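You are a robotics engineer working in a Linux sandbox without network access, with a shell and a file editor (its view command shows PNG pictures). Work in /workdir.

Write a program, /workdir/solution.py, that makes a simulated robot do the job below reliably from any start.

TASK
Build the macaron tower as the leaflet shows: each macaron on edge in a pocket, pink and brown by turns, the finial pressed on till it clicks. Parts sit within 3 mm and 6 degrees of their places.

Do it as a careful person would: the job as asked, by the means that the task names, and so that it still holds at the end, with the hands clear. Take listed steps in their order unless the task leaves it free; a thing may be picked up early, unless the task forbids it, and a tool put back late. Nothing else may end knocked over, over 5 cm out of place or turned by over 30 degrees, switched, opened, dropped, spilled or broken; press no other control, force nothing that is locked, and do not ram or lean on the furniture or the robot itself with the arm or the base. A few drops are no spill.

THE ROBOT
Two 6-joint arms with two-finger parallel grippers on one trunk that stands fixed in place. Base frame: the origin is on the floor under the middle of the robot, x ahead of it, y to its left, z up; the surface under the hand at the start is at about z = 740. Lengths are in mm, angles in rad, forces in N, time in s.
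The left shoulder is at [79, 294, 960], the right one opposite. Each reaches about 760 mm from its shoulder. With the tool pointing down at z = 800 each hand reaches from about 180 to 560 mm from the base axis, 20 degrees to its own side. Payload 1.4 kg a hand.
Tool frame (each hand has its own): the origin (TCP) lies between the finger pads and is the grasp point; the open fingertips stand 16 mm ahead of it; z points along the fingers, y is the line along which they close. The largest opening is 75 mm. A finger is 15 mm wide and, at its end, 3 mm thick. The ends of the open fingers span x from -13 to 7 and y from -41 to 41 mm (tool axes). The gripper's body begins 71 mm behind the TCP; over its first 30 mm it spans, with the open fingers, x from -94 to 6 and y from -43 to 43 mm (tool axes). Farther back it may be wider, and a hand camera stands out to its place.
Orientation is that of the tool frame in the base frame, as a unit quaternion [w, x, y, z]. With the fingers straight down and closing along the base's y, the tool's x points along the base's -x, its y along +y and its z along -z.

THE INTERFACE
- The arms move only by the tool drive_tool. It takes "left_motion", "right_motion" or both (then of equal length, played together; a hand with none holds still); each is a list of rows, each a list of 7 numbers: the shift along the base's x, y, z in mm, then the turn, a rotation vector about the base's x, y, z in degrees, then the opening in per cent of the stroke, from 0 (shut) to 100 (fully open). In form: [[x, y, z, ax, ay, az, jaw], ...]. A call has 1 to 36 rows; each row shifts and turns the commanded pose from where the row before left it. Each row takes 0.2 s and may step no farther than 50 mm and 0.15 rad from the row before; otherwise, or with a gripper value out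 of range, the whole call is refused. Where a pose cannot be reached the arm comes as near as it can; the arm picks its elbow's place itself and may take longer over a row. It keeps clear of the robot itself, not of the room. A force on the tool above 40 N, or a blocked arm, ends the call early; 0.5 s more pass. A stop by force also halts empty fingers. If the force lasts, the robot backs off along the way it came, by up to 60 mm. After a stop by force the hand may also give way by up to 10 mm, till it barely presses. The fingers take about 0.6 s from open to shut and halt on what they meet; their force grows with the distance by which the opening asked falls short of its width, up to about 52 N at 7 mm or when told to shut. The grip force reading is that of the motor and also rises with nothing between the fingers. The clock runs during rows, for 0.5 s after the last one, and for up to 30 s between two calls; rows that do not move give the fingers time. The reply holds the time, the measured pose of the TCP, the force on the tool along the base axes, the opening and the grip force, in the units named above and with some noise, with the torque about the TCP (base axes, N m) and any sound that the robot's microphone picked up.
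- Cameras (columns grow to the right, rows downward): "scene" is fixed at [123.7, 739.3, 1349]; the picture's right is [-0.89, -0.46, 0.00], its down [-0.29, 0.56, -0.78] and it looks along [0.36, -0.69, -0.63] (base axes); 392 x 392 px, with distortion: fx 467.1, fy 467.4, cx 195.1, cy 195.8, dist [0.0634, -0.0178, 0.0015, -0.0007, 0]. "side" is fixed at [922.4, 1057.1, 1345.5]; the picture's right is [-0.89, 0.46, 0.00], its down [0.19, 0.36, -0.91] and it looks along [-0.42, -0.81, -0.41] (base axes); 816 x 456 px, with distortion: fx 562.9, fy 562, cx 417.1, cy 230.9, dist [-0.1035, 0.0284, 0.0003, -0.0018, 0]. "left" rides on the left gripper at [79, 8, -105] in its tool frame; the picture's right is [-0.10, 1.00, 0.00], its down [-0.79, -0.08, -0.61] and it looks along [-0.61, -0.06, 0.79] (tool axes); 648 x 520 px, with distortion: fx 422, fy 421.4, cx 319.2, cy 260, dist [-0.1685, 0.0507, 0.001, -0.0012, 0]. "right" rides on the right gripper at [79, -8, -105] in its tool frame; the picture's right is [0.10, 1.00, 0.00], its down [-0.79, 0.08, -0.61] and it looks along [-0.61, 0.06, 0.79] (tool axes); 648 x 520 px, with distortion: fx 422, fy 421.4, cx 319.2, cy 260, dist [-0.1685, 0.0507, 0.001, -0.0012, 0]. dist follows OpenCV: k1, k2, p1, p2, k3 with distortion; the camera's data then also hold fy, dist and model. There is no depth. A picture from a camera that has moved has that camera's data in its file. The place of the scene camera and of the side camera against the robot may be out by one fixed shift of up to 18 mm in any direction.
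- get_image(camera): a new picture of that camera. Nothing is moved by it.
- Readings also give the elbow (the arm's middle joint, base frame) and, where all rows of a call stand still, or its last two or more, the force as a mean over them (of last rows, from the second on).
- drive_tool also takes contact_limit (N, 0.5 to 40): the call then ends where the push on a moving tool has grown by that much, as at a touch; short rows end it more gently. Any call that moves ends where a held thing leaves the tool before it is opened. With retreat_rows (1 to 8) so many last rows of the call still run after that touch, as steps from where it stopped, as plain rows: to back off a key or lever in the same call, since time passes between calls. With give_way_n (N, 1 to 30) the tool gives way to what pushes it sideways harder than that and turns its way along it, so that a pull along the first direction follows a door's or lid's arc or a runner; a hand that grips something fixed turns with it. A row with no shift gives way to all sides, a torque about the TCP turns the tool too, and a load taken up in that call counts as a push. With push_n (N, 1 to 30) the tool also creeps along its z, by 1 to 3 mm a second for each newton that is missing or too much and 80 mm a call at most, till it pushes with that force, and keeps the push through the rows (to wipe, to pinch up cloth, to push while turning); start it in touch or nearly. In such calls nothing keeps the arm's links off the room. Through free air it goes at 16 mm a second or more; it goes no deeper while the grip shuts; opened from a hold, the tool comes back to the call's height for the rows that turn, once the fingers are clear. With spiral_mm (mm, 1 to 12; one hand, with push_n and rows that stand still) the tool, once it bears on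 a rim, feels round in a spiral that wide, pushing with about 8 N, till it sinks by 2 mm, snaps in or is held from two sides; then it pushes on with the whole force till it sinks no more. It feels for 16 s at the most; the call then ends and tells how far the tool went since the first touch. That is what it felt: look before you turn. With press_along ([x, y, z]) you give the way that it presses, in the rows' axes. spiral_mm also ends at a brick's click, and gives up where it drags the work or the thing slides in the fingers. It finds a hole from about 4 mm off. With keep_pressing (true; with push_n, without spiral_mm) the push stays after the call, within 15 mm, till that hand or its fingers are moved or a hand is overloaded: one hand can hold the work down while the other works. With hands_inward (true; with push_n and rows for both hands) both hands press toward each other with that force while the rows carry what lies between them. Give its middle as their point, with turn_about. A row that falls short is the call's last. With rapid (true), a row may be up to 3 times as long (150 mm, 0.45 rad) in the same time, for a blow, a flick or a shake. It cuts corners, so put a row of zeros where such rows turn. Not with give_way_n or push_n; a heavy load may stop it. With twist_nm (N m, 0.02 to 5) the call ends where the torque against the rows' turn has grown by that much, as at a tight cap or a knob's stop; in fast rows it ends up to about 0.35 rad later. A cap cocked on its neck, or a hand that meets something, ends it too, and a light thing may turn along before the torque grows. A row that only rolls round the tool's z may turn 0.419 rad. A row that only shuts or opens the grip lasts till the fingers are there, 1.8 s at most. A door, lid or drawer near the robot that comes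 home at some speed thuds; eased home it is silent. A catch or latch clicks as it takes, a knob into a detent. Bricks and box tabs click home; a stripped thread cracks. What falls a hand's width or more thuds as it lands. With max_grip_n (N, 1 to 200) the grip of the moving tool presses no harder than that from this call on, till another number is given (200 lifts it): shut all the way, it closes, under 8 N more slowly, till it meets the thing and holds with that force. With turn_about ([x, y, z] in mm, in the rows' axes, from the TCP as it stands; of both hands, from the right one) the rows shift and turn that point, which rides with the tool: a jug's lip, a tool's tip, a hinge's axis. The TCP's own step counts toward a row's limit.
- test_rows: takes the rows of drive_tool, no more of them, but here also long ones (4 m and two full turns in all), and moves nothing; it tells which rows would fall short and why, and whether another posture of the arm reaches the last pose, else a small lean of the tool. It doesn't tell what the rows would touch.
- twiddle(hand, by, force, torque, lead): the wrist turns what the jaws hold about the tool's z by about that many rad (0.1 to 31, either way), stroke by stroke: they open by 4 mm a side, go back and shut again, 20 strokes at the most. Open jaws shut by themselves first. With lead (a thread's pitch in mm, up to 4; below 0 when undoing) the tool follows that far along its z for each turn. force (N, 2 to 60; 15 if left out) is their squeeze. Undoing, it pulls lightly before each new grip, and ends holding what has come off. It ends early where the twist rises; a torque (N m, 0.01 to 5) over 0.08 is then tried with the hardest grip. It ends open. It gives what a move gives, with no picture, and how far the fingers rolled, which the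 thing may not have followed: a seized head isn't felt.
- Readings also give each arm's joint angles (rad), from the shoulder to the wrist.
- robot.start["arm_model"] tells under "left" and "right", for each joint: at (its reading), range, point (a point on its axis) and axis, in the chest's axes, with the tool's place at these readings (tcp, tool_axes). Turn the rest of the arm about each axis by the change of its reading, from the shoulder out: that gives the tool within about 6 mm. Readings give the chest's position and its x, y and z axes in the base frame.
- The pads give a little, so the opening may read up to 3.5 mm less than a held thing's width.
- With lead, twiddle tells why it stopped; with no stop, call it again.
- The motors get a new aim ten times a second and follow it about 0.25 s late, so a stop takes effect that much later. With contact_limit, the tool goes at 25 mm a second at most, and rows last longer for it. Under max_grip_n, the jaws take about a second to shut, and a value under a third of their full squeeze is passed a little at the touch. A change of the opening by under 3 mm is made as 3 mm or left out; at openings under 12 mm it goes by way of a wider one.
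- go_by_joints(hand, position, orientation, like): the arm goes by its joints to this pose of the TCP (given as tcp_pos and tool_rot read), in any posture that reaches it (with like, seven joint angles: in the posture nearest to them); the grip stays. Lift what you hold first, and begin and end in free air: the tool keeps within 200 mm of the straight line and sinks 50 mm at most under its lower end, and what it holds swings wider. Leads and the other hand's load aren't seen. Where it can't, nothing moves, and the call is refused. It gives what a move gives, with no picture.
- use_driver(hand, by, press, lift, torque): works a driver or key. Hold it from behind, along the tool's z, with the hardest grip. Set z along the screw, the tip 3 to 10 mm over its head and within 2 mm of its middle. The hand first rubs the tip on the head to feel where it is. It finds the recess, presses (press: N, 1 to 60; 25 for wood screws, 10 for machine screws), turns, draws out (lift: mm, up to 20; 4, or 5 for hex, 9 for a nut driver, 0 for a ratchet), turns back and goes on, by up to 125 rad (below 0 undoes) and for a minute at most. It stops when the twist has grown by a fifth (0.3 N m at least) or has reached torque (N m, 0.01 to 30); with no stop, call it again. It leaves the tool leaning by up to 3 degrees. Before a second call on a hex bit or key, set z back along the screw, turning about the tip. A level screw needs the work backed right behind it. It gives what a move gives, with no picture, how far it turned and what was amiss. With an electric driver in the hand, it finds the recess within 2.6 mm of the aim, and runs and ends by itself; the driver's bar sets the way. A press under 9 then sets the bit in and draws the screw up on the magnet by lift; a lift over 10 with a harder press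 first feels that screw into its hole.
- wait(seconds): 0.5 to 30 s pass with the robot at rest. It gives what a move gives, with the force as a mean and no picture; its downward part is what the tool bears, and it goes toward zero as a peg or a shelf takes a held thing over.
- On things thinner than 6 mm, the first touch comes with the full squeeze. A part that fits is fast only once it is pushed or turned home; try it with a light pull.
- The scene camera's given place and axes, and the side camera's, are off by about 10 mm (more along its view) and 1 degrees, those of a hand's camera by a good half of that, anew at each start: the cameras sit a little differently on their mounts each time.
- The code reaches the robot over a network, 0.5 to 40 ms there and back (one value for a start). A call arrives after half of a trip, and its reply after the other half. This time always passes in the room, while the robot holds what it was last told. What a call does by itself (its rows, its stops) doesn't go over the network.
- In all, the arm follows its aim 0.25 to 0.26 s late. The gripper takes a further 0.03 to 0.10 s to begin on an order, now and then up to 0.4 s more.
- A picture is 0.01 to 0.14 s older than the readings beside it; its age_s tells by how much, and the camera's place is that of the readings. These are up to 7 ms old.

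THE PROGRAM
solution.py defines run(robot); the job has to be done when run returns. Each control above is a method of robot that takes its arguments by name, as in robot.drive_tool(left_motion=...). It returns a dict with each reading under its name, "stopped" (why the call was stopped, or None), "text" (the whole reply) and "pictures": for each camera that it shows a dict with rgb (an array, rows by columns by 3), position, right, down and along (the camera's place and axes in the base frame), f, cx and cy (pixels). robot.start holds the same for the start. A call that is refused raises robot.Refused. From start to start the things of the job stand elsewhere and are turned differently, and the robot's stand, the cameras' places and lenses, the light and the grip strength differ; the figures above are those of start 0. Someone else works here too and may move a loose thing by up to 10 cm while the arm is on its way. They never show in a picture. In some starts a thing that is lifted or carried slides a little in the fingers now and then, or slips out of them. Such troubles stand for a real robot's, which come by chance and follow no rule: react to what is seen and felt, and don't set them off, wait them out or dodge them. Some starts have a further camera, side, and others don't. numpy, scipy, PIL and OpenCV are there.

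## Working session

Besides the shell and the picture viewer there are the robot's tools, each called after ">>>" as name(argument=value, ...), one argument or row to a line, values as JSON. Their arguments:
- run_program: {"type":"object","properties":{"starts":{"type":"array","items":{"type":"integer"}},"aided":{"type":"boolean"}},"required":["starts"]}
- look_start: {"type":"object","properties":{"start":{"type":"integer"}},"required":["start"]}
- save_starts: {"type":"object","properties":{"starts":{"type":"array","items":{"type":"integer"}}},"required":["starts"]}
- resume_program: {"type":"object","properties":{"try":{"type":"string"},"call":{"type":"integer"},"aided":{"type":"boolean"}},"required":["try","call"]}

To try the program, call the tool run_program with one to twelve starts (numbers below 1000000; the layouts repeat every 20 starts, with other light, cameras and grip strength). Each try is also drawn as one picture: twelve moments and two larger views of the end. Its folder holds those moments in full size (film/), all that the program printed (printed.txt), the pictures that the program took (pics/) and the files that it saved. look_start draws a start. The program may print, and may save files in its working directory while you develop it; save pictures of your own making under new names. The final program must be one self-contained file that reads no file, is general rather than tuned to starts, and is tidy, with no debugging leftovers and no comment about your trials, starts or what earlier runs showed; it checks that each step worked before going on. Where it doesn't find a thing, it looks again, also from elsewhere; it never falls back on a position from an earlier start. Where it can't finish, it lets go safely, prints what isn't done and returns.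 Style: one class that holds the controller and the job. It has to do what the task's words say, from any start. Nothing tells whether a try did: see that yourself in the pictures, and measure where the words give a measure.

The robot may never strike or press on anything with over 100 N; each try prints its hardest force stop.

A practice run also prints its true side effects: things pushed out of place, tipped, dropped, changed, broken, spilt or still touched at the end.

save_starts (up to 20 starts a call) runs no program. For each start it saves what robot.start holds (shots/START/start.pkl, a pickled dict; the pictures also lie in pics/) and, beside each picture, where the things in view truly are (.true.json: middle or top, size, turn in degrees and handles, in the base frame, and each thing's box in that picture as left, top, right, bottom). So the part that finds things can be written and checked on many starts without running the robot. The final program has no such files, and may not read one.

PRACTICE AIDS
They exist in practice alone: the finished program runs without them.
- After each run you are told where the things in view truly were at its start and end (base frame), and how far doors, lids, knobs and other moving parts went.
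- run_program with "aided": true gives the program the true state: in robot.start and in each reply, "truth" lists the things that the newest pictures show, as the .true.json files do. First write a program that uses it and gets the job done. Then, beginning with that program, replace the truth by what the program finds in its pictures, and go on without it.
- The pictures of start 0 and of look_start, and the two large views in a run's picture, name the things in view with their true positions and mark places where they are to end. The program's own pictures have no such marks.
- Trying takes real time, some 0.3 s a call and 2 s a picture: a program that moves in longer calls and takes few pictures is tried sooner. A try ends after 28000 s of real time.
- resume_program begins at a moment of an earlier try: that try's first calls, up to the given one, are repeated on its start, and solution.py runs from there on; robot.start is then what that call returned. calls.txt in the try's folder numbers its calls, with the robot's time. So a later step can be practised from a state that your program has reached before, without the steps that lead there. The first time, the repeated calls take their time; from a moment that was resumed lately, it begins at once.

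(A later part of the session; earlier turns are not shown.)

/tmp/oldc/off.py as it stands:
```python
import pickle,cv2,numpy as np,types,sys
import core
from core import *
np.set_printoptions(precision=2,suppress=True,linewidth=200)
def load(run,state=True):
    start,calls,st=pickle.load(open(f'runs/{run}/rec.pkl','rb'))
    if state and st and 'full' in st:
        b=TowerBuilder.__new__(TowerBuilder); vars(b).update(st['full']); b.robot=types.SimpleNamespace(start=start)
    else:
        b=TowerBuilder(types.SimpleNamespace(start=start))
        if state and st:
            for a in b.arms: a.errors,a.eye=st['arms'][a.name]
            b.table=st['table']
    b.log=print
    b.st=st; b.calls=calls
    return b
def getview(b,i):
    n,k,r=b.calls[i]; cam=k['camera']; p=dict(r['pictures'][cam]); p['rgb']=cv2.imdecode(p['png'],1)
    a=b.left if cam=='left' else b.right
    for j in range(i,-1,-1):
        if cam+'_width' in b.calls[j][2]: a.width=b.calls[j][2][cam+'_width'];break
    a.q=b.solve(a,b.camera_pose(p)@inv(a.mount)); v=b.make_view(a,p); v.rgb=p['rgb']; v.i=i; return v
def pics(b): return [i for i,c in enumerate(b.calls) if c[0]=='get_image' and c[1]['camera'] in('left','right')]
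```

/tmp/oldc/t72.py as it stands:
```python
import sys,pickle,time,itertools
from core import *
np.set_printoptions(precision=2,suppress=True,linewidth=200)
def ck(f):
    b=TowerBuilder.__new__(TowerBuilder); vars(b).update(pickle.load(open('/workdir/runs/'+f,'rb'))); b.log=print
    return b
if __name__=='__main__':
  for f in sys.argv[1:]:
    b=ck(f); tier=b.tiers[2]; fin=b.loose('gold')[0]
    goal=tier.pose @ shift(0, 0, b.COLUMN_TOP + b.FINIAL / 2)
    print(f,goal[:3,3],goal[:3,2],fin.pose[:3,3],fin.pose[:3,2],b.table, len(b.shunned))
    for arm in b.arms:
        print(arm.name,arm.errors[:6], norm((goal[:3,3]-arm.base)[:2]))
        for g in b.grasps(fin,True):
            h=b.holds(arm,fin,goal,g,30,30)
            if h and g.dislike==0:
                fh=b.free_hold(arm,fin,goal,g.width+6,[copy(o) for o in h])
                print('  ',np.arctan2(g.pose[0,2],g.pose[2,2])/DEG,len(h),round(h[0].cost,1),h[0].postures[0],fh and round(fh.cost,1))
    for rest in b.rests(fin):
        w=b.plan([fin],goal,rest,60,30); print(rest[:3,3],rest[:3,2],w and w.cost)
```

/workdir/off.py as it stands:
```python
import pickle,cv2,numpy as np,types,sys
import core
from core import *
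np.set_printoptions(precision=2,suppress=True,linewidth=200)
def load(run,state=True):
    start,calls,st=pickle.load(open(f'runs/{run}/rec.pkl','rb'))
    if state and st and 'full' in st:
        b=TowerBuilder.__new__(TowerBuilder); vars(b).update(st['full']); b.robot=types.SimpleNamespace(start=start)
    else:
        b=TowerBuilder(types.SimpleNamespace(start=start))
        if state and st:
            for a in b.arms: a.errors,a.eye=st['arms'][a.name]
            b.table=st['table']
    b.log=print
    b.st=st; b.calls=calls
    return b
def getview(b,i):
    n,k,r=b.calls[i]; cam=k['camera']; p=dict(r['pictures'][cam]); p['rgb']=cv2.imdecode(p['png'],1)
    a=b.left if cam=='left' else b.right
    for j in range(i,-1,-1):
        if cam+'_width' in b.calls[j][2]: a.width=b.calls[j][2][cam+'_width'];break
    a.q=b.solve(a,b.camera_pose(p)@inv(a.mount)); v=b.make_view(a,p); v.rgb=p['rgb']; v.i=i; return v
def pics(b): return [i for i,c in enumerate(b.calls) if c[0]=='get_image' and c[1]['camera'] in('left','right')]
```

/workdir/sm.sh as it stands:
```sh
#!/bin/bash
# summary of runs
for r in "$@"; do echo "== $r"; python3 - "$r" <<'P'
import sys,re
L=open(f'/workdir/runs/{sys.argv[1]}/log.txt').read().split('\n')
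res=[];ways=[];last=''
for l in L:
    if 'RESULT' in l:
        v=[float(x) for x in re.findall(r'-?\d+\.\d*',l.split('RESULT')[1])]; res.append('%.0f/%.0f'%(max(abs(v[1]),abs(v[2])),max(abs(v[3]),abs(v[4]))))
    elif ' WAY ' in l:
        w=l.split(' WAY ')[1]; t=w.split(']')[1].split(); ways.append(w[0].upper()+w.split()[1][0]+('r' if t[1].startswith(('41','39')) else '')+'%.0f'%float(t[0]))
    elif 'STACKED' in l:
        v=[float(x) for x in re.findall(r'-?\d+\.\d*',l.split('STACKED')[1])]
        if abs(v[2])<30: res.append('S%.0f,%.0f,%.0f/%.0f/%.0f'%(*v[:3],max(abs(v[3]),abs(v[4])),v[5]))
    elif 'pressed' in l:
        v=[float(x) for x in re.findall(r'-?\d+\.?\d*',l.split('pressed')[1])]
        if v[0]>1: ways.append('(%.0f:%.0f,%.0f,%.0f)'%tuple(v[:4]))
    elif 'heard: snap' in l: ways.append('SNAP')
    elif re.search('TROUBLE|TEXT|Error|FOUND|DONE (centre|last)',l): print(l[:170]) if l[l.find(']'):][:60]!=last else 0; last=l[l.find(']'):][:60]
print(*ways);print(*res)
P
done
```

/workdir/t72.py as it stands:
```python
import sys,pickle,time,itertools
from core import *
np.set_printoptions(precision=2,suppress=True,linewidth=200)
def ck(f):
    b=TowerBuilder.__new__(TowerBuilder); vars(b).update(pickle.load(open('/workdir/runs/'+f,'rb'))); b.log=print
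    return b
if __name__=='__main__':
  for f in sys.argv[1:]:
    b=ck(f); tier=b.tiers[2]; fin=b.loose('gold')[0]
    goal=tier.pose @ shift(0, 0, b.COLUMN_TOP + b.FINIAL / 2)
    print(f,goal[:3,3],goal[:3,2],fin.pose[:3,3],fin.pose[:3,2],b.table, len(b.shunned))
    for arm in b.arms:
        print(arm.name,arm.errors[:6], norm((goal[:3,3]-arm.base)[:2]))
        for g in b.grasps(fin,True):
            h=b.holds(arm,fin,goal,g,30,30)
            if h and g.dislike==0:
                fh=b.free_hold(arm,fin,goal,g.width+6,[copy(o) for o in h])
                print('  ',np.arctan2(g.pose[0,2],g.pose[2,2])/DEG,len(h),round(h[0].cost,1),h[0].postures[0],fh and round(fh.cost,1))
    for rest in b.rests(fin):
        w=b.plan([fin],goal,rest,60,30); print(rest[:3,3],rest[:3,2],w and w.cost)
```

>>> run_program(
  starts=[120,124,125,126,127,128,129,130,131,132,133,134],
)

```text
start 120: the program ran to its end; ended at 958 s after 529 calls; force stops 0; side effects: none; picture: runs/044_start120/film.png
truly, at the start (base frame, mm): large tier middle [477.0, 40.0, 785.0], turned -105.0 degrees; pink macaron middle [314.0, 231.0, 765.0], turned -102.0 degrees; brown macaron middle [369.0, 219.0, 765.0], turned -102.0 degrees; pink macaron middle [328.0, 295.0, 765.0], turned -102.0 degrees; brown macaron middle [383.0, 283.0, 765.0], turned -102.0 degrees; pink macaron middle [342.0, 360.0, 765.0], turned -102.0 degrees; brown macaron middle [397.0, 348.0, 765.0], turned -102.0 degrees; pink macaron middle [356.0, 424.0, 765.0], turned -102.0 degrees; brown macaron middle [410.0, 413.0, 765.0], turned -102.0 degrees; medium tier middle [599.0, 363.0, 774.0], turned 167.0 degrees; green macaron middle [356.0, -264.0, 765.0], turned -91.0 degrees;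 green macaron middle [358.0, -198.0, 765.0], turned -91.0 degrees; green macaron middle [360.0, -132.0, 765.0], turned -91.0 degrees; green macaron middle [300.0, -263.0, 765.0], turned -91.0 degrees; green macaron middle [302.0, -197.0, 765.0], turned -91.0 degrees; green macaron middle [304.0, -131.0, 765.0], turned -91.0 degrees
truly, at the end (base frame, mm): large tier middle [378.0, 30.0, 785.0], turned -116.0 degrees; pink macaron middle [352.0, 101.0, 787.0], turned 19.0 degrees; brown macaron middle [410.0, 99.0, 787.0], turned -26.0 degrees; pink macaron middle [449.0, 53.0, 787.0], turned 109.0 degrees; brown macaron middle [309.0, 65.0, 787.0], turned 64.0 degrees; pink macaron middle [404.0, -41.0, 787.0], turned -161.0 degrees; brown macaron middle [342.0, -36.0, 787.0], turned 154.0 degrees; pink macaron middle [306.0, 7.0, 787.0], turned 109.0 degrees; brown macaron middle [445.0, -5.0, 787.0], turned -117.0 degrees; medium tier middle [378.0, 30.0, 852.0], turned -160.0 degrees; green macaron middle [324.0, 42.0, 843.0], turned -100.0 degrees; green macaron middle [358.0, 83.0, 843.0], turned -160.0 degrees; green macaron middle [342.0, -14.0, 843.0], turned -39.0 degrees; green macaron middle [397.0, -23.0, 843.0], turned -160.0 degrees; green macaron middle [415.0, 73.0, 843.0], turned 140.0 degrees; green macaron middle [434.0, 22.0, 843.0], turned -101.0 degrees
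BUILT

start 124: the program ran to its end; ended at 1003 s after 561 calls; force stops 0; side effects: none; picture: runs/044_start124/film.png
truly, at the start (base frame, mm): large tier middle [574.0, -47.0, 785.0], turned 95.0 degrees; pink macaron middle [344.0, 102.0, 765.0], turned -93.0 degrees; brown macaron middle [400.0, 99.0, 765.0], turned -93.0 degrees; pink macaron middle [347.0, 168.0, 765.0], turned -93.0 degrees; brown macaron middle [403.0, 165.0, 765.0], turned -93.0 degrees; pink macaron middle [350.0, 234.0, 765.0], turned -93.0 degrees; brown macaron middle [406.0, 231.0, 765.0], turned -93.0 degrees; pink macaron middle [354.0, 300.0, 765.0], turned -93.0 degrees; brown macaron middle [410.0, 297.0, 765.0], turned -93.0 degrees; medium tier middle [613.0, 217.0, 774.0], turned 176.0 degrees; green macaron middle [424.0, -395.0, 765.0], turned -92.0 degrees; green macaron middle [426.0, -329.0, 765.0], turned -92.0 degrees; green macaron middle [428.0, -263.0, 765.0], turned -92.0 degrees; green macaron middle [368.0, -393.0, 765.0], turned -92.0 degrees; green macaron middle [370.0, -327.0, 765.0], turned -92.0 degrees; green macaron middle [372.0, -261.0, 765.0], turned -92.0 degrees
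truly, at the end (base frame, mm): large tier middle [403.0, -68.0, 785.0], turned 97.0 degrees; pink macaron middle [463.0, -115.0, 787.0], turned -128.0 degrees; brown macaron middle [327.0, -77.0, 787.0], turned -83.0 degrees; pink macaron middle [448.0, -6.0, 787.0], turned -37.0 degrees; brown macaron middle [414.0, -142.0, 787.0], turned -173.0 degrees; pink macaron middle [354.0, -127.0, 787.0], turned -38.0 degrees; brown macaron middle [392.0, 7.0, 787.0], turned -173.0 degrees; pink macaron middle [342.0, -20.0, 787.0], turned 52.0 degrees; brown macaron middle [478.0, -60.0, 787.0], turned 97.0 degrees; medium tier middle [403.0, -68.0, 852.0], turned 142.0 degrees; green macaron middle [370.0, -114.0, 843.0], turned -38.0 degrees; green macaron middle [384.0, -15.0, 843.0], turned 21.0 degrees; green macaron middle [440.0, -24.0, 843.0], turned -38.0 degrees; green macaron middle [348.0, -60.0, 843.0], turned 82.0 degrees; green macaron middle [425.0, -119.0, 843.0], turned 22.0 degrees; green macaron middle [459.0, -78.0, 843.0], turned -98.0 degrees
BUILT

start 125: the program ran to its end; ended at 1054 s after 635 calls; force stops 0; side effects: none; picture: runs/044_start125/film.png
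truly, at the start (base frame, mm): large tier middle [399.0, -82.0, 785.0], turned 0.0 degrees; pink macaron middle [246.0, 92.0, 765.0], turned -91.0 degrees; brown macaron middle [302.0, 91.0, 765.0], turned -91.0 degrees; pink macaron middle [247.0, 158.0, 765.0], turned -91.0 degrees; brown macaron middle [303.0, 157.0, 765.0], turned -91.0 degrees; pink macaron middle [247.0, 224.0, 765.0], turned -91.0 degrees; brown macaron middle [303.0, 223.0, 765.0], turned -91.0 degrees; pink macaron middle [248.0, 290.0, 765.0], turned -91.0 degrees; brown macaron middle [304.0, 289.0, 765.0], turned -91.0 degrees; medium tier middle [460.0, 201.0, 774.0], turned 6.0 degrees; green macaron middle [340.0, -454.0, 765.0], turned -92.0 degrees; green macaron middle [342.0, -388.0, 765.0], turned -92.0 degrees; green macaron middle [345.0, -322.0, 765.0], turned -92.0 degrees; green macaron middle [284.0, -452.0, 765.0], turned -92.0 degrees; green macaron middle [286.0, -386.0, 765.0], turned -92.0 degrees; green macaron middle [289.0, -320.0, 765.0], turned -92.0 degrees
truly, at the end (base frame, mm): large tier middle [329.0, -63.0, 785.0], turned -4.0 degrees; pink macaron middle [321.0, -139.0, 787.0], turned 176.0 degrees; brown macaron middle [378.0, -122.0, 787.0], turned -139.0 degrees; pink macaron middle [404.0, -66.0, 787.0], turned -95.0 degrees; brown macaron middle [271.0, -114.0, 787.0], turned -49.0 degrees; pink macaron middle [334.0, 12.0, 787.0], turned -5.0 degrees; brown macaron middle [386.0, -15.0, 787.0], turned -49.0 degrees; pink macaron middle [253.0, -58.0, 787.0], turned -94.0 degrees; brown macaron middle [280.0, -5.0, 787.0], turned -139.0 degrees; medium tier middle [329.0, -63.0, 852.0], turned -124.0 degrees; green macaron middle [378.0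, -38.0, 843.0], turned 116.0 degrees; green macaron middle [333.0, -7.0, 843.0], turned -4.0 degrees; green macaron middle [278.0, -86.0, 843.0], turned -64.0 degrees; green macaron middle [376.0, -94.0, 843.0], turned 56.0 degrees; green macaron middle [283.0, -32.0, 843.0], turned 56.0 degrees; green macaron middle [325.0, -118.0, 843.0], turned -4.0 degrees
BUILT

start 126: the program ran to its end; ended at 1035 s after 573 calls; force stops 0; side effects: none; picture: runs/044_start126/film.png
truly, at the start (base frame, mm): large tier middle [566.0, -49.0, 785.0], turned -87.0 degrees; pink macaron middle [355.0, 124.0, 765.0], turned -89.0 degrees; brown macaron middle [411.0, 125.0, 765.0], turned -89.0 degrees; pink macaron middle [354.0, 190.0, 765.0], turned -89.0 degrees; brown macaron middle [410.0, 191.0, 765.0], turned -89.0 degrees; pink macaron middle [353.0, 256.0, 765.0], turned -89.0 degrees; brown macaron middle [409.0, 257.0, 765.0], turned -89.0 degrees; pink macaron middle [351.0, 322.0, 765.0], turned -89.0 degrees; brown macaron middle [407.0, 323.0, 765.0], turned -89.0 degrees; medium tier middle [565.0, 217.0, 774.0], turned 102.0 degrees; green macaron middle [448.0, -379.0, 765.0], turned -79.0 degrees; green macaron middle [435.0, -314.0, 765.0], turned -79.0 degrees; green macaron middle [423.0, -249.0, 765.0], turned -79.0 degrees; green macaron middle [393.0, -390.0, 765.0], turned -79.0 degrees; green macaron middle [380.0, -325.0, 765.0], turned -79.0 degrees; green macaron middle [368.0, -260.0, 765.0], turned -79.0 degrees
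truly, at the end (base frame, mm): large tier middle [429.0, -35.0, 785.0], turned -89.0 degrees; pink macaron middle [354.0, -38.0, 787.0], turned -88.0 degrees; brown macaron middle [483.0, -89.0, 787.0], turned -135.0 degrees; pink macaron middle [504.0, -35.0, 787.0], turned -89.0 degrees; brown macaron middle [375.0, 18.0, 787.0], turned -134.0 degrees; pink macaron middle [432.0, -111.0, 787.0], turned 0.0 degrees; brown macaron middle [481.0, 21.0, 787.0], turned -42.0 degrees; pink macaron middle [429.0, 42.0, 787.0], turned 2.0 degrees; brown macaron middle [376.0, -87.0, 787.0], turned -44.0 degrees; medium tier middle [430.0, -36.0, 852.0], turned 60.0 degrees; green macaron middle [382.0, -63.0, 843.0], turned 120.0 degrees; green macaron middle [381.0, -6.0, 843.0], turned 60.0 degrees; green macaron middle [478.0, -65.0, 843.0], turned 61.0 degrees; green macaron middle [428.0, 19.0, 843.0], turned 0.0 degrees; green macaron middle [477.0, -6.0, 843.0], turned -59.0 degrees; green macaron middle [431.0, -93.0, 843.0], turned -1.0 degrees
BUILT

start 127: the program ran to its end; ended at 1085 s after 574 calls; force stops 0; side effects: none; picture: runs/044_start127/film.png
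truly, at the start (base frame, mm): large tier middle [451.0, 8.0, 785.0], turned 87.0 degrees; pink macaron middle [326.0, 172.0, 765.0], turned -82.0 degrees; brown macaron middle [381.0, 179.0, 765.0], turned -82.0 degrees; pink macaron middle [317.0, 237.0, 765.0], turned -82.0 degrees; brown macaron middle [373.0, 245.0, 765.0], turned -82.0 degrees; pink macaron middle [308.0, 302.0, 765.0], turned -82.0 degrees; brown macaron middle [364.0, 310.0, 765.0], turned -82.0 degrees; pink macaron middle [299.0, 368.0, 765.0], turned -82.0 degrees; brown macaron middle [355.0, 375.0, 765.0], turned -82.0 degrees; medium tier middle [533.0, 308.0, 774.0], turned 85.0 degrees; green macaron middle [354.0, -282.0, 765.0], turned -87.0 degrees; green macaron middle [351.0, -216.0, 765.0], turned -87.0 degrees; green macaron middle [347.0, -150.0, 765.0], turned -87.0 degrees; green macaron middle [298.0, -284.0, 765.0], turned -87.0 degrees; green macaron middle [295.0, -219.0, 765.0], turned -87.0 degrees; green macaron middle [291.0, -153.0, 765.0], turned -87.0 degrees
truly, at the end (base frame, mm): large tier middle [372.0, 13.0, 785.0], turned 84.0 degrees; pink macaron middle [323.0, 70.0, 787.0], turned -139.0 degrees; brown macaron middle [447.0, 8.0, 787.0], turned -96.0 degrees; pink macaron middle [431.0, 59.0, 787.0], turned -51.0 degrees; brown macaron middle [379.0, 90.0, 787.0], turned 174.0 degrees; pink macaron middle [311.0, -34.0, 787.0], turned -51.0 degrees; brown macaron middle [296.0, 20.0, 787.0], turned -96.0 degrees; pink macaron middle [421.0, -44.0, 787.0], turned 40.0 degrees; brown macaron middle [365.0, -62.0, 787.0], turned 174.0 degrees; medium tier middle [372.0, 13.0, 852.0], turned 69.0 degrees; green macaron middle [320.0, 34.0, 843.0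], turned 70.0 degrees; green macaron middle [365.0, 69.0, 843.0], turned -171.0 degrees; green macaron middle [383.0, -42.0, 843.0], turned 9.0 degrees; green macaron middle [425.0, -10.0, 843.0], turned 68.0 degrees; green macaron middle [329.0, -21.0, 843.0], turned 129.0 degrees; green macaron middle [417.0, 47.0, 843.0], turned -51.0 degrees
BUILT

start 128: the program ran to its end; ended at 1411 s after 752 calls; force stops 0; side effects: none; picture: runs/044_start128/film.png
truly, at the start (base frame, mm): large tier middle [475.0, 110.0, 785.0], turned -90.0 degrees; pink macaron middle [291.0, 265.0, 765.0], turned -92.0 degrees; brown macaron middle [347.0, 264.0, 765.0], turned -92.0 degrees; pink macaron middle [293.0, 331.0, 765.0], turned -92.0 degrees; brown macaron middle [349.0, 330.0, 765.0], turned -92.0 degrees; pink macaron middle [294.0, 397.0, 765.0], turned -92.0 degrees; brown macaron middle [350.0, 396.0, 765.0], turned -92.0 degrees; pink macaron middle [296.0, 463.0, 765.0], turned -92.0 degrees; brown macaron middle [352.0, 462.0, 765.0], turned -92.0 degrees; medium tier middle [552.0, 339.0, 774.0], turned -112.0 degrees; green macaron middle [383.0, -207.0, 765.0], turned -90.0 degrees; green macaron middle [383.0, -141.0, 765.0], turned -90.0 degrees; green macaron middle [384.0, -75.0, 765.0], turned -90.0 degrees; green macaron middle [327.0, -207.0, 765.0], turned -90.0 degrees; green macaron middle [327.0, -141.0, 765.0], turned -90.0 degrees; green macaron middle [328.0, -75.0, 765.0], turned -90.0 degrees
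truly, at the end (base frame, mm): large tier middle [359.0, 85.0, 785.0], turned -106.0 degrees; pink macaron middle [322.0, 152.0, 787.0], turned 29.0 degrees; brown macaron middle [380.0, 158.0, 787.0], turned -17.0 degrees; pink macaron middle [426.0, 122.0, 787.0], turned 118.0 degrees; brown macaron middle [286.0, 107.0, 787.0], turned 74.0 degrees; pink macaron middle [393.0, 18.0, 787.0], turned -151.0 degrees; brown macaron middle [338.0, 13.0, 787.0], turned 164.0 degrees; pink macaron middle [293.0, 50.0, 787.0], turned 118.0 degrees; brown macaron middle [432.0, 65.0, 787.0], turned 74.0 degrees; medium tier middle [359.0, 86.0, 852.0], turned 89.0 degrees; green macaron middle [390.0, 134.0, 843.0], turned -31.0 degrees; green macaron middle [304.0, 87.0, 843.0], turned -91.0 degrees; green macaron middle [334.0, 136.0, 843.0], turned 29.0 degrees; green macaron middle [333.0, 37.0, 843.0], turned 149.0 degrees; green macaron middle [388.0, 37.0, 843.0], turned 29.0 degrees; green macaron middle [416.0, 87.0, 843.0], turned -91.0 degrees
BUILT

start 129: the program ran to its end; ended at 1110 s after 597 calls; force stops 0; side effects: none; picture: runs/044_start129/film.png
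truly, at the start (base frame, mm): large tier middle [428.0, 13.0, 785.0], turned 89.0 degrees; pink macaron middle [381.0, 186.0, 765.0], turned -88.0 degrees; brown macaron middle [437.0, 188.0, 765.0], turned -88.0 degrees; pink macaron middle [379.0, 252.0, 765.0], turned -88.0 degrees; brown macaron middle [435.0, 254.0, 765.0], turned -88.0 degrees; pink macaron middle [377.0, 318.0, 765.0], turned -88.0 degrees; brown macaron middle [433.0, 320.0, 765.0], turned -88.0 degrees; pink macaron middle [375.0, 384.0, 765.0], turned -88.0 degrees; brown macaron middle [431.0, 386.0, 765.0], turned -88.0 degrees; medium tier middle [605.0, 289.0, 774.0], turned -102.0 degrees; green macaron middle [419.0, -313.0, 765.0], turned -84.0 degrees; green macaron middle [412.0, -247.0, 765.0], turned -84.0 degrees; green macaron middle [406.0, -182.0, 765.0], turned -84.0 degrees; green macaron middle [363.0, -319.0, 765.0], turned -84.0 degrees; green macaron middle [356.0, -253.0, 765.0], turned -84.0 degrees; green macaron middle [350.0, -187.0, 765.0], turned -84.0 degrees
truly, at the end (base frame, mm): large tier middle [412.0, -3.0, 785.0], turned 93.0 degrees; pink macaron middle [407.0, 72.0, 787.0], turned 3.0 degrees; brown macaron middle [469.0, -53.0, 787.0], turned -132.0 degrees; pink macaron middle [487.0, 3.0, 787.0], turned -87.0 degrees; brown macaron middle [356.0, 48.0, 787.0], turned -132.0 degrees; pink macaron middle [336.0, -6.0, 787.0], turned 92.0 degrees; brown macaron middle [361.0, -60.0, 787.0], turned -42.0 degrees; pink macaron middle [417.0, -79.0, 787.0], turned -177.0 degrees; brown macaron middle [463.0, 55.0, 787.0], turned 138.0 degrees; medium tier middle [412.0, -3.0, 852.0], turned -116.0 degrees; green macaron middle [363.0, 24.0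, 843.0], turned 64.0 degrees; green macaron middle [460.0, -29.0, 843.0], turned -116.0 degrees; green macaron middle [458.0, 29.0, 843.0], turned -56.0 degrees; green macaron middle [365.0, -34.0, 843.0], turned 124.0 degrees; green macaron middle [406.0, 52.0, 843.0], turned -177.0 degrees; green macaron middle [417.0, -58.0, 843.0], turned 3.0 degrees
BUILT

start 130: the program ran to its end; ended at 990 s after 535 calls; force stops 0; side effects: none; picture: runs/044_start130/film.png
truly, at the start (base frame, mm): large tier middle [474.0, -101.0, 785.0], turned 17.0 degrees; pink macaron middle [327.0, 89.0, 765.0], turned -88.0 degrees; brown macaron middle [383.0, 91.0, 765.0], turned -88.0 degrees; pink macaron middle [324.0, 155.0, 765.0], turned -88.0 degrees; brown macaron middle [380.0, 157.0, 765.0], turned -88.0 degrees; pink macaron middle [322.0, 221.0, 765.0], turned -88.0 degrees; brown macaron middle [378.0, 223.0, 765.0], turned -88.0 degrees; pink macaron middle [319.0, 287.0, 765.0], turned -88.0 degrees; brown macaron middle [375.0, 289.0, 765.0], turned -88.0 degrees; medium tier middle [548.0, 190.0, 774.0], turned 27.0 degrees; green macaron middle [353.0, -440.0, 765.0], turned -100.0 degrees; green macaron middle [365.0, -375.0, 765.0], turned -100.0 degrees; green macaron middle [377.0, -310.0, 765.0], turned -100.0 degrees; green macaron middle [298.0, -430.0, 765.0], turned -100.0 degrees; green macaron middle [310.0, -365.0, 765.0], turned -100.0 degrees; green macaron middle [322.0, -300.0, 765.0], turned -100.0 degrees
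truly, at the end (base frame, mm): large tier middle [376.0, -70.0, 785.0], turned 32.0 degrees; pink macaron middle [415.0, -136.0, 787.0], turned -148.0 degrees; brown macaron middle [451.0, -90.0, 787.0], turned -103.0 degrees; pink macaron middle [439.0, -28.0, 787.0], turned -57.0 degrees; brown macaron middle [358.0, -144.0, 787.0], turned -13.0 degrees; pink macaron middle [335.0, -6.0, 787.0], turned 32.0 degrees; brown macaron middle [394.0, 3.0, 787.0], turned -13.0 degrees; pink macaron middle [311.0, -109.0, 787.0], turned -58.0 degrees; brown macaron middle [303.0, -52.0, 787.0], turned -102.0 degrees; medium tier middle [376.0, -71.0, 852.0], turned -28.0 degrees; green macaron middle [406.0, -118.0, 843.0], turned 32.0 degrees; green macaron middle [321.0, -73.0, 843.0], turned 92.0 degrees; green macaron middle [350.0, -120.0, 843.0], turned 152.0 degrees; green macaron middle [404.0, -22.0, 843.0], turned -28.0 degrees; green macaron middle [434.0, -67.0, 843.0], turned 92.0 degrees; green macaron middle [346.0, -23.0, 843.0], turned -148.0 degrees
BUILT

start 131: the program ran to its end; ended at 1040 s after 544 calls; force stops 0; side effects: none; picture: runs/044_start131/film.png
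truly, at the start (base frame, mm): large tier middle [352.0, 9.0, 785.0], turned -98.0 degrees; pink macaron middle [205.0, 182.0, 765.0], turned -95.0 degrees; brown macaron middle [260.0, 178.0, 765.0], turned -95.0 degrees; pink macaron middle [210.0, 248.0, 765.0], turned -95.0 degrees; brown macaron middle [266.0, 244.0, 765.0], turned -95.0 degrees; pink macaron middle [215.0, 314.0, 765.0], turned -95.0 degrees; brown macaron middle [271.0, 309.0, 765.0], turned -95.0 degrees; pink macaron middle [221.0, 380.0, 765.0], turned -95.0 degrees; brown macaron middle [276.0, 375.0, 765.0], turned -95.0 degrees; medium tier middle [449.0, 291.0, 774.0], turned -155.0 degrees; green macaron middle [284.0, -311.0, 765.0], turned -82.0 degrees; green macaron middle [275.0, -245.0, 765.0], turned -82.0 degrees; green macaron middle [266.0, -180.0, 765.0], turned -82.0 degrees; green macaron middle [228.0, -318.0, 765.0], turned -82.0 degrees; green macaron middle [219.0, -253.0, 765.0], turned -82.0 degrees; green macaron middle [211.0, -187.0, 765.0], turned -82.0 degrees
truly, at the end (base frame, mm): large tier middle [331.0, -5.0, 785.0], turned -100.0 degrees; pink macaron middle [287.0, 57.0, 787.0], turned -145.0 degrees; brown macaron middle [345.0, 70.0, 787.0], turned 171.0 degrees; pink macaron middle [269.0, -50.0, 787.0], turned -55.0 degrees; brown macaron middle [406.0, -19.0, 787.0], turned -100.0 degrees; pink macaron middle [373.0, -69.0, 787.0], turned -144.0 degrees; brown macaron middle [317.0, -79.0, 787.0], turned 170.0 degrees; pink macaron middle [393.0, 40.0, 787.0], turned 125.0 degrees; brown macaron middle [255.0, 6.0, 787.0], turned -99.0 degrees; medium tier middle [331.0, -6.0, 852.0], turned -144.0 degrees; green macaron middle [276.0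, -9.0, 843.0], turned 96.0 degrees; green macaron middle [296.0, 39.0, 843.0], turned -144.0 degrees; green macaron middle [365.0, -50.0, 843.0], turned 36.0 degrees; green macaron middle [355.0, 44.0, 843.0], turned 156.0 degrees; green macaron middle [387.0, 1.0, 843.0], turned 96.0 degrees; green macaron middle [309.0, -57.0, 843.0], turned -23.0 degrees
BUILT

start 132: the program ran to its end; ended at 1002 s after 523 calls; force stops 0; side effects: none; picture: runs/044_start132/film.png
truly, at the start (base frame, mm): large tier middle [394.0, 86.0, 785.0], turned -172.0 degrees; pink macaron middle [211.0, 279.0, 765.0], turned -85.0 degrees; brown macaron middle [267.0, 284.0, 765.0], turned -85.0 degrees; pink macaron middle [206.0, 345.0, 765.0], turned -85.0 degrees; brown macaron middle [261.0, 350.0, 765.0], turned -85.0 degrees; pink macaron middle [200.0, 411.0, 765.0], turned -85.0 degrees; brown macaron middle [256.0, 416.0, 765.0], turned -85.0 degrees; pink macaron middle [194.0, 477.0, 765.0], turned -85.0 degrees; brown macaron middle [250.0, 481.0, 765.0], turned -85.0 degrees; medium tier middle [432.0, 385.0, 774.0], turned -33.0 degrees; green macaron middle [270.0, -223.0, 765.0], turned -92.0 degrees; green macaron middle [273.0, -158.0, 765.0], turned -92.0 degrees; green macaron middle [276.0, -92.0, 765.0], turned -92.0 degrees; green macaron middle [214.0, -221.0, 765.0], turned -92.0 degrees; green macaron middle [217.0, -155.0, 765.0], turned -92.0 degrees; green macaron middle [220.0, -89.0, 765.0], turned -92.0 degrees
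truly, at the end (base frame, mm): large tier middle [336.0, 64.0, 785.0], turned -172.0 degrees; pink macaron middle [382.0, 124.0, 787.0], turned -37.0 degrees; brown macaron middle [327.0, 140.0, 787.0], turned -172.0 degrees; pink macaron middle [291.0, 4.0, 787.0], turned 143.0 degrees; brown macaron middle [260.0, 54.0, 787.0], turned -82.0 degrees; pink macaron middle [396.0, 19.0, 787.0], turned -127.0 degrees; brown macaron middle [347.0, -11.0, 787.0], turned -172.0 degrees; pink macaron middle [275.0, 109.0, 787.0], turned -128.0 degrees; brown macaron middle [412.0, 75.0, 787.0], turned 98.0 degrees; medium tier middle [336.0, 64.0, 852.0], turned -96.0 degrees; green macaron middle [392.0, 60.0, 843.0], turned -96.0 degrees; green macaron middle [315.0, 116.0, 843.0], turned 24.0 degrees; green macaron middle [304.0, 20.0, 843.0], turned 143.0 degrees; green macaron middle [281.0, 69.0, 843.0], turned 83.0 degrees; green macaron middle [370.0, 108.0, 843.0], turned -36.0 degrees; small tier middle [336.0, 64.0, 908.0], turned -96.0 degrees
BUILT

start 133: the program ran to its end; ended at 1119 s after 565 calls; force stops 0; side effects: none; picture: runs/044_start133/film.png
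truly, at the start (base frame, mm): large tier middle [462.0, -101.0, 785.0], turned -89.0 degrees; pink macaron middle [319.0, 66.0, 765.0], turned -85.0 degrees; brown macaron middle [375.0, 71.0, 765.0], turned -85.0 degrees; pink macaron middle [313.0, 131.0, 765.0], turned -85.0 degrees; brown macaron middle [369.0, 137.0, 765.0], turned -85.0 degrees; pink macaron middle [307.0, 197.0, 765.0], turned -85.0 degrees; brown macaron middle [362.0, 202.0, 765.0], turned -85.0 degrees; pink macaron middle [300.0, 263.0, 765.0], turned -85.0 degrees; brown macaron middle [356.0, 268.0, 765.0], turned -85.0 degrees; medium tier middle [523.0, 158.0, 774.0], turned 161.0 degrees; green macaron middle [347.0, -423.0, 765.0], turned -93.0 degrees; green macaron middle [350.0, -357.0, 765.0], turned -93.0 degrees; green macaron middle [353.0, -291.0, 765.0], turned -93.0 degrees; green macaron middle [291.0, -420.0, 765.0], turned -93.0 degrees; green macaron middle [294.0, -354.0, 765.0], turned -93.0 degrees; green macaron middle [297.0, -288.0, 765.0], turned -93.0 degrees
truly, at the end (base frame, mm): large tier middle [360.0, -88.0, 785.0], turned -91.0 degrees; pink macaron middle [414.0, -33.0, 787.0], turned 134.0 degrees; brown macaron middle [435.0, -88.0, 787.0], turned -91.0 degrees; pink macaron middle [414.0, -141.0, 787.0], turned -136.0 degrees; brown macaron middle [359.0, -165.0, 787.0], turned 179.0 degrees; pink macaron middle [304.0, -140.0, 787.0], turned -46.0 degrees; brown macaron middle [363.0, -12.0, 787.0], turned 179.0 degrees; pink macaron middle [307.0, -32.0, 787.0], turned -136.0 degrees; brown macaron middle [285.0, -85.0, 787.0], turned -90.0 degrees; medium tier middle [360.0, -88.0, 852.0], turned -16.0 degrees; green macaron middle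 [414.0, -74.0, 843.0], turned 104.0 degrees; green macaron middle [399.0, -129.0, 843.0], turned 45.0 degrees; green macaron middle [345.0, -142.0, 843.0], turned 164.0 degrees; green macaron middle [305.0, -102.0, 843.0], turned 104.0 degrees; green macaron middle [376.0, -33.0, 843.0], turned -15.0 degrees; green macaron middle [320.0, -48.0, 843.0], turned -136.0 degrees
BUILT

start 134: the program ran to its end; ended at 924 s after 505 calls; force stops 0; side effects: none; picture: runs/044_start134/film.png
truly, at the start (base frame, mm): large tier middle [362.0, -7.0, 785.0], turned 84.0 degrees; pink macaron middle [234.0, 190.0, 765.0], turned -84.0 degrees; brown macaron middle [289.0, 196.0, 765.0], turned -84.0 degrees; pink macaron middle [227.0, 255.0, 765.0], turned -84.0 degrees; brown macaron middle [282.0, 261.0, 765.0], turned -84.0 degrees; pink macaron middle [220.0, 321.0, 765.0], turned -84.0 degrees; brown macaron middle [275.0, 327.0, 765.0], turned -84.0 degrees; pink macaron middle [212.0, 387.0, 765.0], turned -84.0 degrees; brown macaron middle [268.0, 393.0, 765.0], turned -84.0 degrees; medium tier middle [437.0, 223.0, 774.0], turned 96.0 degrees; green macaron middle [279.0, -306.0, 765.0], turned -92.0 degrees; green macaron middle [282.0, -241.0, 765.0], turned -92.0 degrees; green macaron middle [284.0, -175.0, 765.0], turned -92.0 degrees; green macaron middle [223.0, -304.0, 765.0], turned -92.0 degrees; green macaron middle [226.0, -239.0, 765.0], turned -92.0 degrees; green macaron middle [228.0, -173.0, 765.0], turned -92.0 degrees
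truly, at the end (base frame, mm): large tier middle [355.0, -11.0, 785.0], turned 83.0 degrees; pink macaron middle [400.0, -70.0, 787.0], turned -142.0 degrees; brown macaron middle [429.0, -22.0, 787.0], turned -97.0 degrees; pink macaron middle [413.0, 35.0, 787.0], turned -52.0 degrees; brown macaron middle [347.0, -87.0, 787.0], turned -8.0 degrees; pink macaron middle [294.0, -58.0, 787.0], turned -52.0 degrees; brown macaron middle [279.0, -1.0, 787.0], turned -97.0 degrees; pink macaron middle [307.0, 48.0, 787.0], turned -142.0 degrees; brown macaron middle [365.0, 64.0, 787.0], turned 173.0 degrees; medium tier middle [355.0, -11.0, 852.0], turned 7.0 degrees; green macaron middle [350.0, 44.0, 843.0], turned -173.0 degrees; green macaron middle [304.0, 10.0, 843.0], turned -113.0 degrees; green macaron middle [399.0, 25.0, 843.0], turned -53.0 degrees; green macaron middle [309.0, -44.0, 843.0], turned -53.0 degrees; green macaron middle [407.0, -32.0, 843.0], turned 67.0 degrees; green macaron middle [360.0, -67.0, 843.0], turned 6.0 degrees
BUILT
```

```bash
cd /workdir && ./sm.sh $(cd runs; ls -d 044_*) | grep -v "FOUND\|DONE\|^[0-9]*/[0-9]" | cut -c1-260
```

```text
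== 044_start120
Ll0 Lp1 Lb0 Lp0 Lb0 Lp0 Lb0 Lb0 Lp0 Lm0 (7:0,-0,1) Lg1 Lgr6 Rg2 Rg0 Rg1 Rgr5 Rs4 (7:-1,0,1) Ry2 Ry2 Ry2 Rf11 Rf10 (7:2,2,14) (7:1,0,4) (15:-0,-1,3) (30:-2,-3,-4) (15:-1,-2,2) (30:-2,-5,-4) (15:1,1,2) (30:-0,-1,-5) (15:-2,1,2) (30:-5,-1,-4) SNAP (15:-2,-4,1)
== 044_start124
Rl6 Rpr5 Lb4 Lb3 Lbr5 Lbr5 Lp2 Lp1 Lp1 Lm6 (7:-0,1,12) (7:-1,-1,12) (7:-1,0,11) (7:0,0,1) Rg1 Rg0 Rg0 Rg0 Rg0 Rg0 Rs5 (7:-1,-1,1) Ry1 Ry0 Ry0 Rf4 Rf13 Rf4 (7:-1,-1,1) (15:-1,-1,-1) SNAP (30:-4,-2,-6)
== 044_start125
Rl0 Rp1 Lp1 Rb1 Lb0 Lb0 Lb0 Lp0 Lp0 Lm0 (7:-0,2,11) (7:-0,0,11) (7:1,-1,11) (7:-0,1,11) (7:-0,2,11) (7:1,0,11) (7:0,1,11) (7:0,1,11) (7:1,2,11) (7:-1,0,-0) Rg0 Rg0 Rg0 Rg1 Rg0 Rg1 Rs6 (7:1,5,12) (7:0,3,11) (7:0,4,11) (7:1,4,11) (7:1,3,11) (7:1,-0,-1) Ry0 Ry0 R
== 044_start126
Rl5 Lbr10 Lp5 Lp4 Lb2 Lb2 Lbr5 Lp0 Lp1 Lm2 (7:1,1,9) (7:0,0,10) (7:1,0,9) (7:-1,1,-1) Rgr6 Rg1 Rg1 Rg0 Rg0 Rg1 Rs11 Rs2 (7:1,1,0) Ry2 Ry2 Ry1 Rf22 Rf3 Rf5 (7:-1,-1,2) SNAP (15:-2,-1,-1)
== 044_start127
[209 p53 380s] TEXT ['stopped in row 7 (left hand): the held thing left the tool; the commanded pose is now the measured one']
[209 p53 380s] TROUBLE the left arm was stopped: stopped in row 7 (left hand): the held thing left the tool; the commanded pose is now the measured one
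[422 p97 784s] TROUBLE the right hand doesn't get down to the small tier
Ll1 Lb1 Lbr6 Lbr5 Lbr5 Lp1 Lp1 Lp0 Lp1 Rpr15 Rp1 Lm0 (7:-0,1,2) Lg2 Rg1 Rg1 Rg1 Rg1 Rg3 Rs11 Rs12 (7:-1,0,-1) Ry1 Lyr5 Ry1 Ry1 Rf12 Rf5 (7:-1,-0,1) (15:-1,0,-0) SNAP (30:-5,-2,-6)
== 044_start128
[145 p40 288s] TROUBLE the brown macaron doesn't stand in its pocket
[470 p101 826s] TEXT ['heard: thud', 'stopped in row 9 (left hand): the held thing left the tool; the commanded pose is now the measured one']
[470 p101 826s] TROUBLE the left arm was stopped: stopped in row 9 (left hand): the held thing left the tool; the commanded pose is now the measured one
[582 p126 1064s] TEXT ['stopped in row 6 (right hand): the held thing left the tool; the commanded pose is now the measured one']
[582 p126 1064s] TROUBLE the right arm was stopped: stopped in row 6 (right hand): the held thing left the tool; the commanded pose is now the measured one
Ll0 Lb1 Lb1 Lb1 Lb1 Lp0 Lp0 Lp0 Lp0 Lm1 (7:-0,0,18) (7:-0,0,18) (7:-0,0,18) (7:-1,1,18) (7:-1,1,17) (7:-1,1,18) (7:0,0,18) (7:0,1,17) (7:-0,1,17) (7:-0,-0,18) (7:-1,2,17) (7:-1,-0,17) (7:-2,1,17) (7:-0,-0,5) Lm0 (7:-1,1,3) Lg1 Lg2 Lg2 Lg6 Rg1 Rgr11 Rg0 Rs10 Rs
== 044_start129
[555 p121 1022s] TROUBLE the finial isn't in the right hand as it should be
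Ll0 Lbr8 Lbr5 Lbr5 Lbr5 Lp3 Lp3 Lp1 Lp1 Lm15 Lm3 (7:2,0,1) Rgr6 Rg2 Rg1 Rg0 Rg0 Rg0 Rs4 (7:-0,-1,0) Ryr10 Ry1 Ry1 Rf4 Rf13 Rf5 (7:0,1,13) (7:-1,-1,15) (7:2,2,15) Rf6 (7:-1,-1,2) (15:-1,-1,-0) SNAP (30:-4,-3,-5)
== 044_start130
Rl0 Rb2 Lb3 Rp1 Lp1 Lp1 Lb1 Lb1 Lp0 Lm1 (7:1,-0,4) Rg0 Rg0 Rg0 Rg0 Rg0 Rg0 Rs2 (7:-1,2,12) (7:-0,-0,-0) Ry0 Ry0 Ry0 Rf6 Rf12 Rf2 (7:-1,-1,4) (15:-1,-1,3) SNAP (30:-3,-3,-1)
== 044_start131
[1 p0 5s] TEXT ['head pan, tilt: [0.112, 1.119]']
[50 p22 146s] TEXT ['head pan, tilt: [0.112, 1.119]']
[61 p24 175s] TEXT ['head pan, tilt: [0.112, 1.119]']
[544 p121 1040s] TEXT ['head pan, tilt: [0.112, 1.119]']
Ll0 Lpr3 Lb1 Lbr6 Lbr5 Lbr5 Lp0 Lpr4 Lpr3 Lpr4 Lm0 (7:0,0,1) Rg0 Rg0 Rg0 Rg0 Rg0 Rg0 Rs0 (7:-1,-0,0) Ry1 Ry0 Ry1 Rf1 Rf12 Rf4 (7:-0,-0,1) SNAP (15:-1,-0,0)
== 044_start132
Ll0 Lpr8 Lpr4 Lpr4 Lpr6 Lb1 Lb1 Lbr4 Lbr5 Lm0 (7:-0,-0,0) Lg1 Lgr3 Rg1 Lgr6 Rgr6 Rgr4 Rs1 (7:-1,1,-1) Lyr4 Ry1 Ry1 Rf1 Lf13 Lf1 (7:-0,0,2) SNAP (15:-1,2,-0)
== 044_start133
[64 p25 172s] TROUBLE the brown macaron isn't where it was
[180 p49 397s] TEXT ['stopped in row 10 (left hand): the held thing left the tool; the commanded pose is now the measured one']
[180 p49 397s] TROUBLE the left arm was stopped: stopped in row 10 (left hand): the held thing left the tool; the commanded pose is now the measured one
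Rl0 Lbr5 Rb1 Rb2 Rp1 Rp2 Lp1 Lp0 Lpr5 Lbr7 Lb0 Lm2 (7:-0,1,1) Rg0 Rg0 Rg0 Rg0 Rg0 Rg0 Rs12 Rs0 (7:0,0,1) Ry0 Ry0 Ry0 Rf3 Rf12 Rf1 (7:1,0,2) (15:3,-2,-0) SNAP (30:-0,-3,-7)
== 044_start134
[59 p23 159s] TEXT ["right hand out of reach, approached as far as the arm can: row 1 (row 1: the arm can't take that pose from this posture; short by 0.0 mm and 0.07 rad
Rl0 Lp1 Lpr4 Lpr4 Lpr4 Lb1 Lb1 Lb0 Lb0 Lm0 (7:0,-0,2) Rg0 Rg0 Rg1 Rgr6 Rgr4 Rgr3 Rs0 (7:-1,1,1) Ry0 Ry0 Ry1 Rf13 Rf1 (7:-1,1,2) SNAP (15:-2,0,-1)
```

```bash
cd /workdir && export OMP_NUM_THREADS=1 && python3 t84.py 044_start124 044_start125 044_start126 044_start128 2>&1 | cut -c1-150; grep -A6 "WAY left medium" runs/044_start128/log.txt | cut -c1-170;  grep -B4 -A2 "STACKED" runs/044_start128/log.txt | sed -n '8,16p' | cut -c1-170; grep -A6 "WAY left medium" runs/044_start125/log.txt | cut -c1-170; grep -A6 "WAY right small" runs/044_start125/log.txt | cut -c1-170; ls runs/044_start12[58]/ck_over*
```

```text
start124 overm l tries 4 ok 0.89 [-0.57  2.66  0.44] tilt [0.26 0.54]
start124 overs r tries 1 ok 1.00 [-1.4  -1.99  1.87] tilt [-0.29  0.11]
start125 overm l tries 10 ok 0.96 [-0.77  4.34 -0.28] tilt [-0.59  0.63]
start125 overs r tries 6 ok 1.00 [-1.81 -0.07 -0.56] tilt [0.36 0.04]
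start126 overm l tries 4 ok 0.99 [-0.95  3.06 -0.88] tilt [-0.32  0.36]
start126 overs r tries 1 ok 0.99 [ 1.34  1.46 -0.66] tilt [ 0.35 -0.84]
start128 overm l tries 1 ok 0.98 [ 0.19 -0.74  7.18] tilt [0.02 0.05]
start128 overs r tries 1 ok 0.91 [-0.08 -0.45 -0.97] tilt [ 0.33 -0.32]
mean [-0.51  1.03  0.77] rms [1.05 2.29 2.69] over 2.5: 3 of 8
[259 p71 572s] WAY left medium tier [554.79 334.83 745.2 ] 0.61 22.00 [-0.17  1.02  1.08  1.06  1.53  1.77] [ 0.63  0.63  1.47  1.09  1.54 -0.22] False False
[262 p72 584s] refit medium tier 165 0.99 [-0.15  0.51 -0.96 -0.08  0.09  0.04]
[267 p72 591s] took medium tier [-0.33 -0.39 -0.68 -0.31 -0.33  0.07] 21.10 53.80
[269 p73 598s] refit large tier 146 0.98 [ 7.28  1.58 -6.07  0.44 -1.21  0.  ]
[269 p73 598s] held medium tier 148 0.99 [ 0.66  0.1  -0.79  0.12 -0.34  0.12] 21.10
[273 p74 603s] held medium tier 148 0.99 [ 0.    0.03  0.11 -0.07  0.07 -0.02] 21.10
[278 p74 608s] pressed 7 [-0.07  0.27 17.62 -0.34 -0.25 -0.29] [-4.4, 2.7, 5.3] 21.10
--
[399 p88 722s] WAY left medium tier [359.51  84.09 824.19] 0.01 22.00 [0.6  0.63 1.46 1.09 1.54 0.01] [0.6  0.64 1.47 1.06 1.55 0.02] False False
[401 p89 725s] refit medium tier 167 0.99 [ 1.23  0.58 -1.18 -0.24  0.12  0.3 ]
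[406 p89 731s] took medium tier [-0.32  0.24 -1.   -0.06 -0.2   0.17] 21.10 54.40
[408 p90 734s] refit large tier 139 0.87 [-4.88 -1.3   4.28 -0.17  0.47  0.21]
[408 p90 734s] held medium tier 146 0.97 [ 0.89 -0.04 -0.58  0.07 -0.15  0.04] 21.10
[412 p91 739s] held medium tier 141 0.95 [ 0.71 -0.01  5.18 -0.01 -0.22 -2.01] 21.10
[417 p91 744s] pressed 7 [-0.8   0.66  2.55  0.07  0.13  0.06] [0.2, 0.1, 6.8] 21.10
--
[390 p87 712s] held medium tier 150 0.99 [ 0.03 -0.   -0.01  0.03  0.02 -0.02] 21.10
[395 p87 717s] pressed 7 [-0.25 -0.32  5.3  -0.29 -0.16 -0.43] [4.0, -3.1, 13.1] 21.10
[396 p87 719s] pressed 1 [ 0.06 -0.13  6.59 -0.18 -0.21 -0.33] [-7.8, 5.9, -1.7] 21.10
[399 p88 722s] refit medium tier 170 1.00 [-4.78 -0.54  6.85 -0.22  0.71 -0.  ]
[399 p88 722s] STACKED [-4.41  1.73  6.91] [ 0.74 -0.14] -0.33
[399 p88 722s] WAY left medium tier [359.51  84.09 824.19] 0.01 22.00 [0.6  0.63 1.46 1.09 1.54 0.01] [0.6  0.64 1.47 1.06 1.55 0.02] False False
[401 p89 725s] refit medium tier 167 0.99 [ 1.23  0.58 -1.18 -0.24  0.12  0.3 ]
--
[228 p58 431s] WAY left medium tier [458.17 211.56 745.3 ] 0.11 22.00 [ 0.27  0.86  1.38  0.89  1.6  -0.11] [ 1.04  0.72  1.29  1.1   1.59 -1.62] False False
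[230 p59 436s] refit medium tier 171 1.00 [ 0.57  0.64 -1.83  0.12  0.46  0.  ]
[235 p59 442s] took medium tier [-0.03  0.53 -0.47  0.08 -0.02 -0.02] 21.00 50.40
[237 p60 449s] refit large tier 169 0.96 [-1.69 -5.07  0.51 -0.06 -0.97  0.26]
[237 p60 449s] held medium tier 158 0.98 [ 0.24 -0.07  0.33 -0.03 -0.03 -0.06] 21.00
[241 p61 455s] held medium tier 157 0.98 [-0.07  0.03  0.02 -0.07 -0.   -0.03] 21.00
[246 p61 460s] pressed 7 [-0.22  1.63 10.95  0.67 -0.4   0.13] [1.3, -6.6, 10.6] 21.00
[459 p97 769s] WAY right small tier [ 617.7  -367.48  745.3 ] 5.95 22.00 [-0.27  1.18  0.84  1.06  1.36  2.01] [0.49 0.26 1.85 1.02 1.34 1.92] False False
[462 p98 784s] refit small tier 99 0.93 [ 1.53  0.02 -0.96  0.    0.73 -0.03]
[467 p98 790s] took small tier [-0.59 -0.13 -0.6   0.26  0.29  0.09] 21.00 50.10
[469 p99 796s] refit medium tier 193 1.00 [-0.83  0.92 -0.76 -0.14 -0.16 -0.14]
[469 p99 796s] held small tier 100 0.98 [-0.54  0.3   0.41  0.13 -0.26  0.01] 21.00
[473 p100 802s] held small tier 100 0.99 [-0.01 -0.04  0.01  0.09 -0.01  0.01] 21.00
[478 p100 807s] pressed 7 [ 0.61  4.88 11.78  1.94  0.13  0.18] [2.2, -0.2, 9.1] 21.00
runs/044_start125/ck_overf_617.pkl
runs/044_start125/ck_overm_238.pkl
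runs/044_start125/ck_overs_470.pkl
runs/044_start128/ck_overf_734.pkl
runs/044_start128/ck_overm_270.pkl
runs/044_start128/ck_overm_409.pkl
runs/044_start128/ck_overs_595.pkl
```

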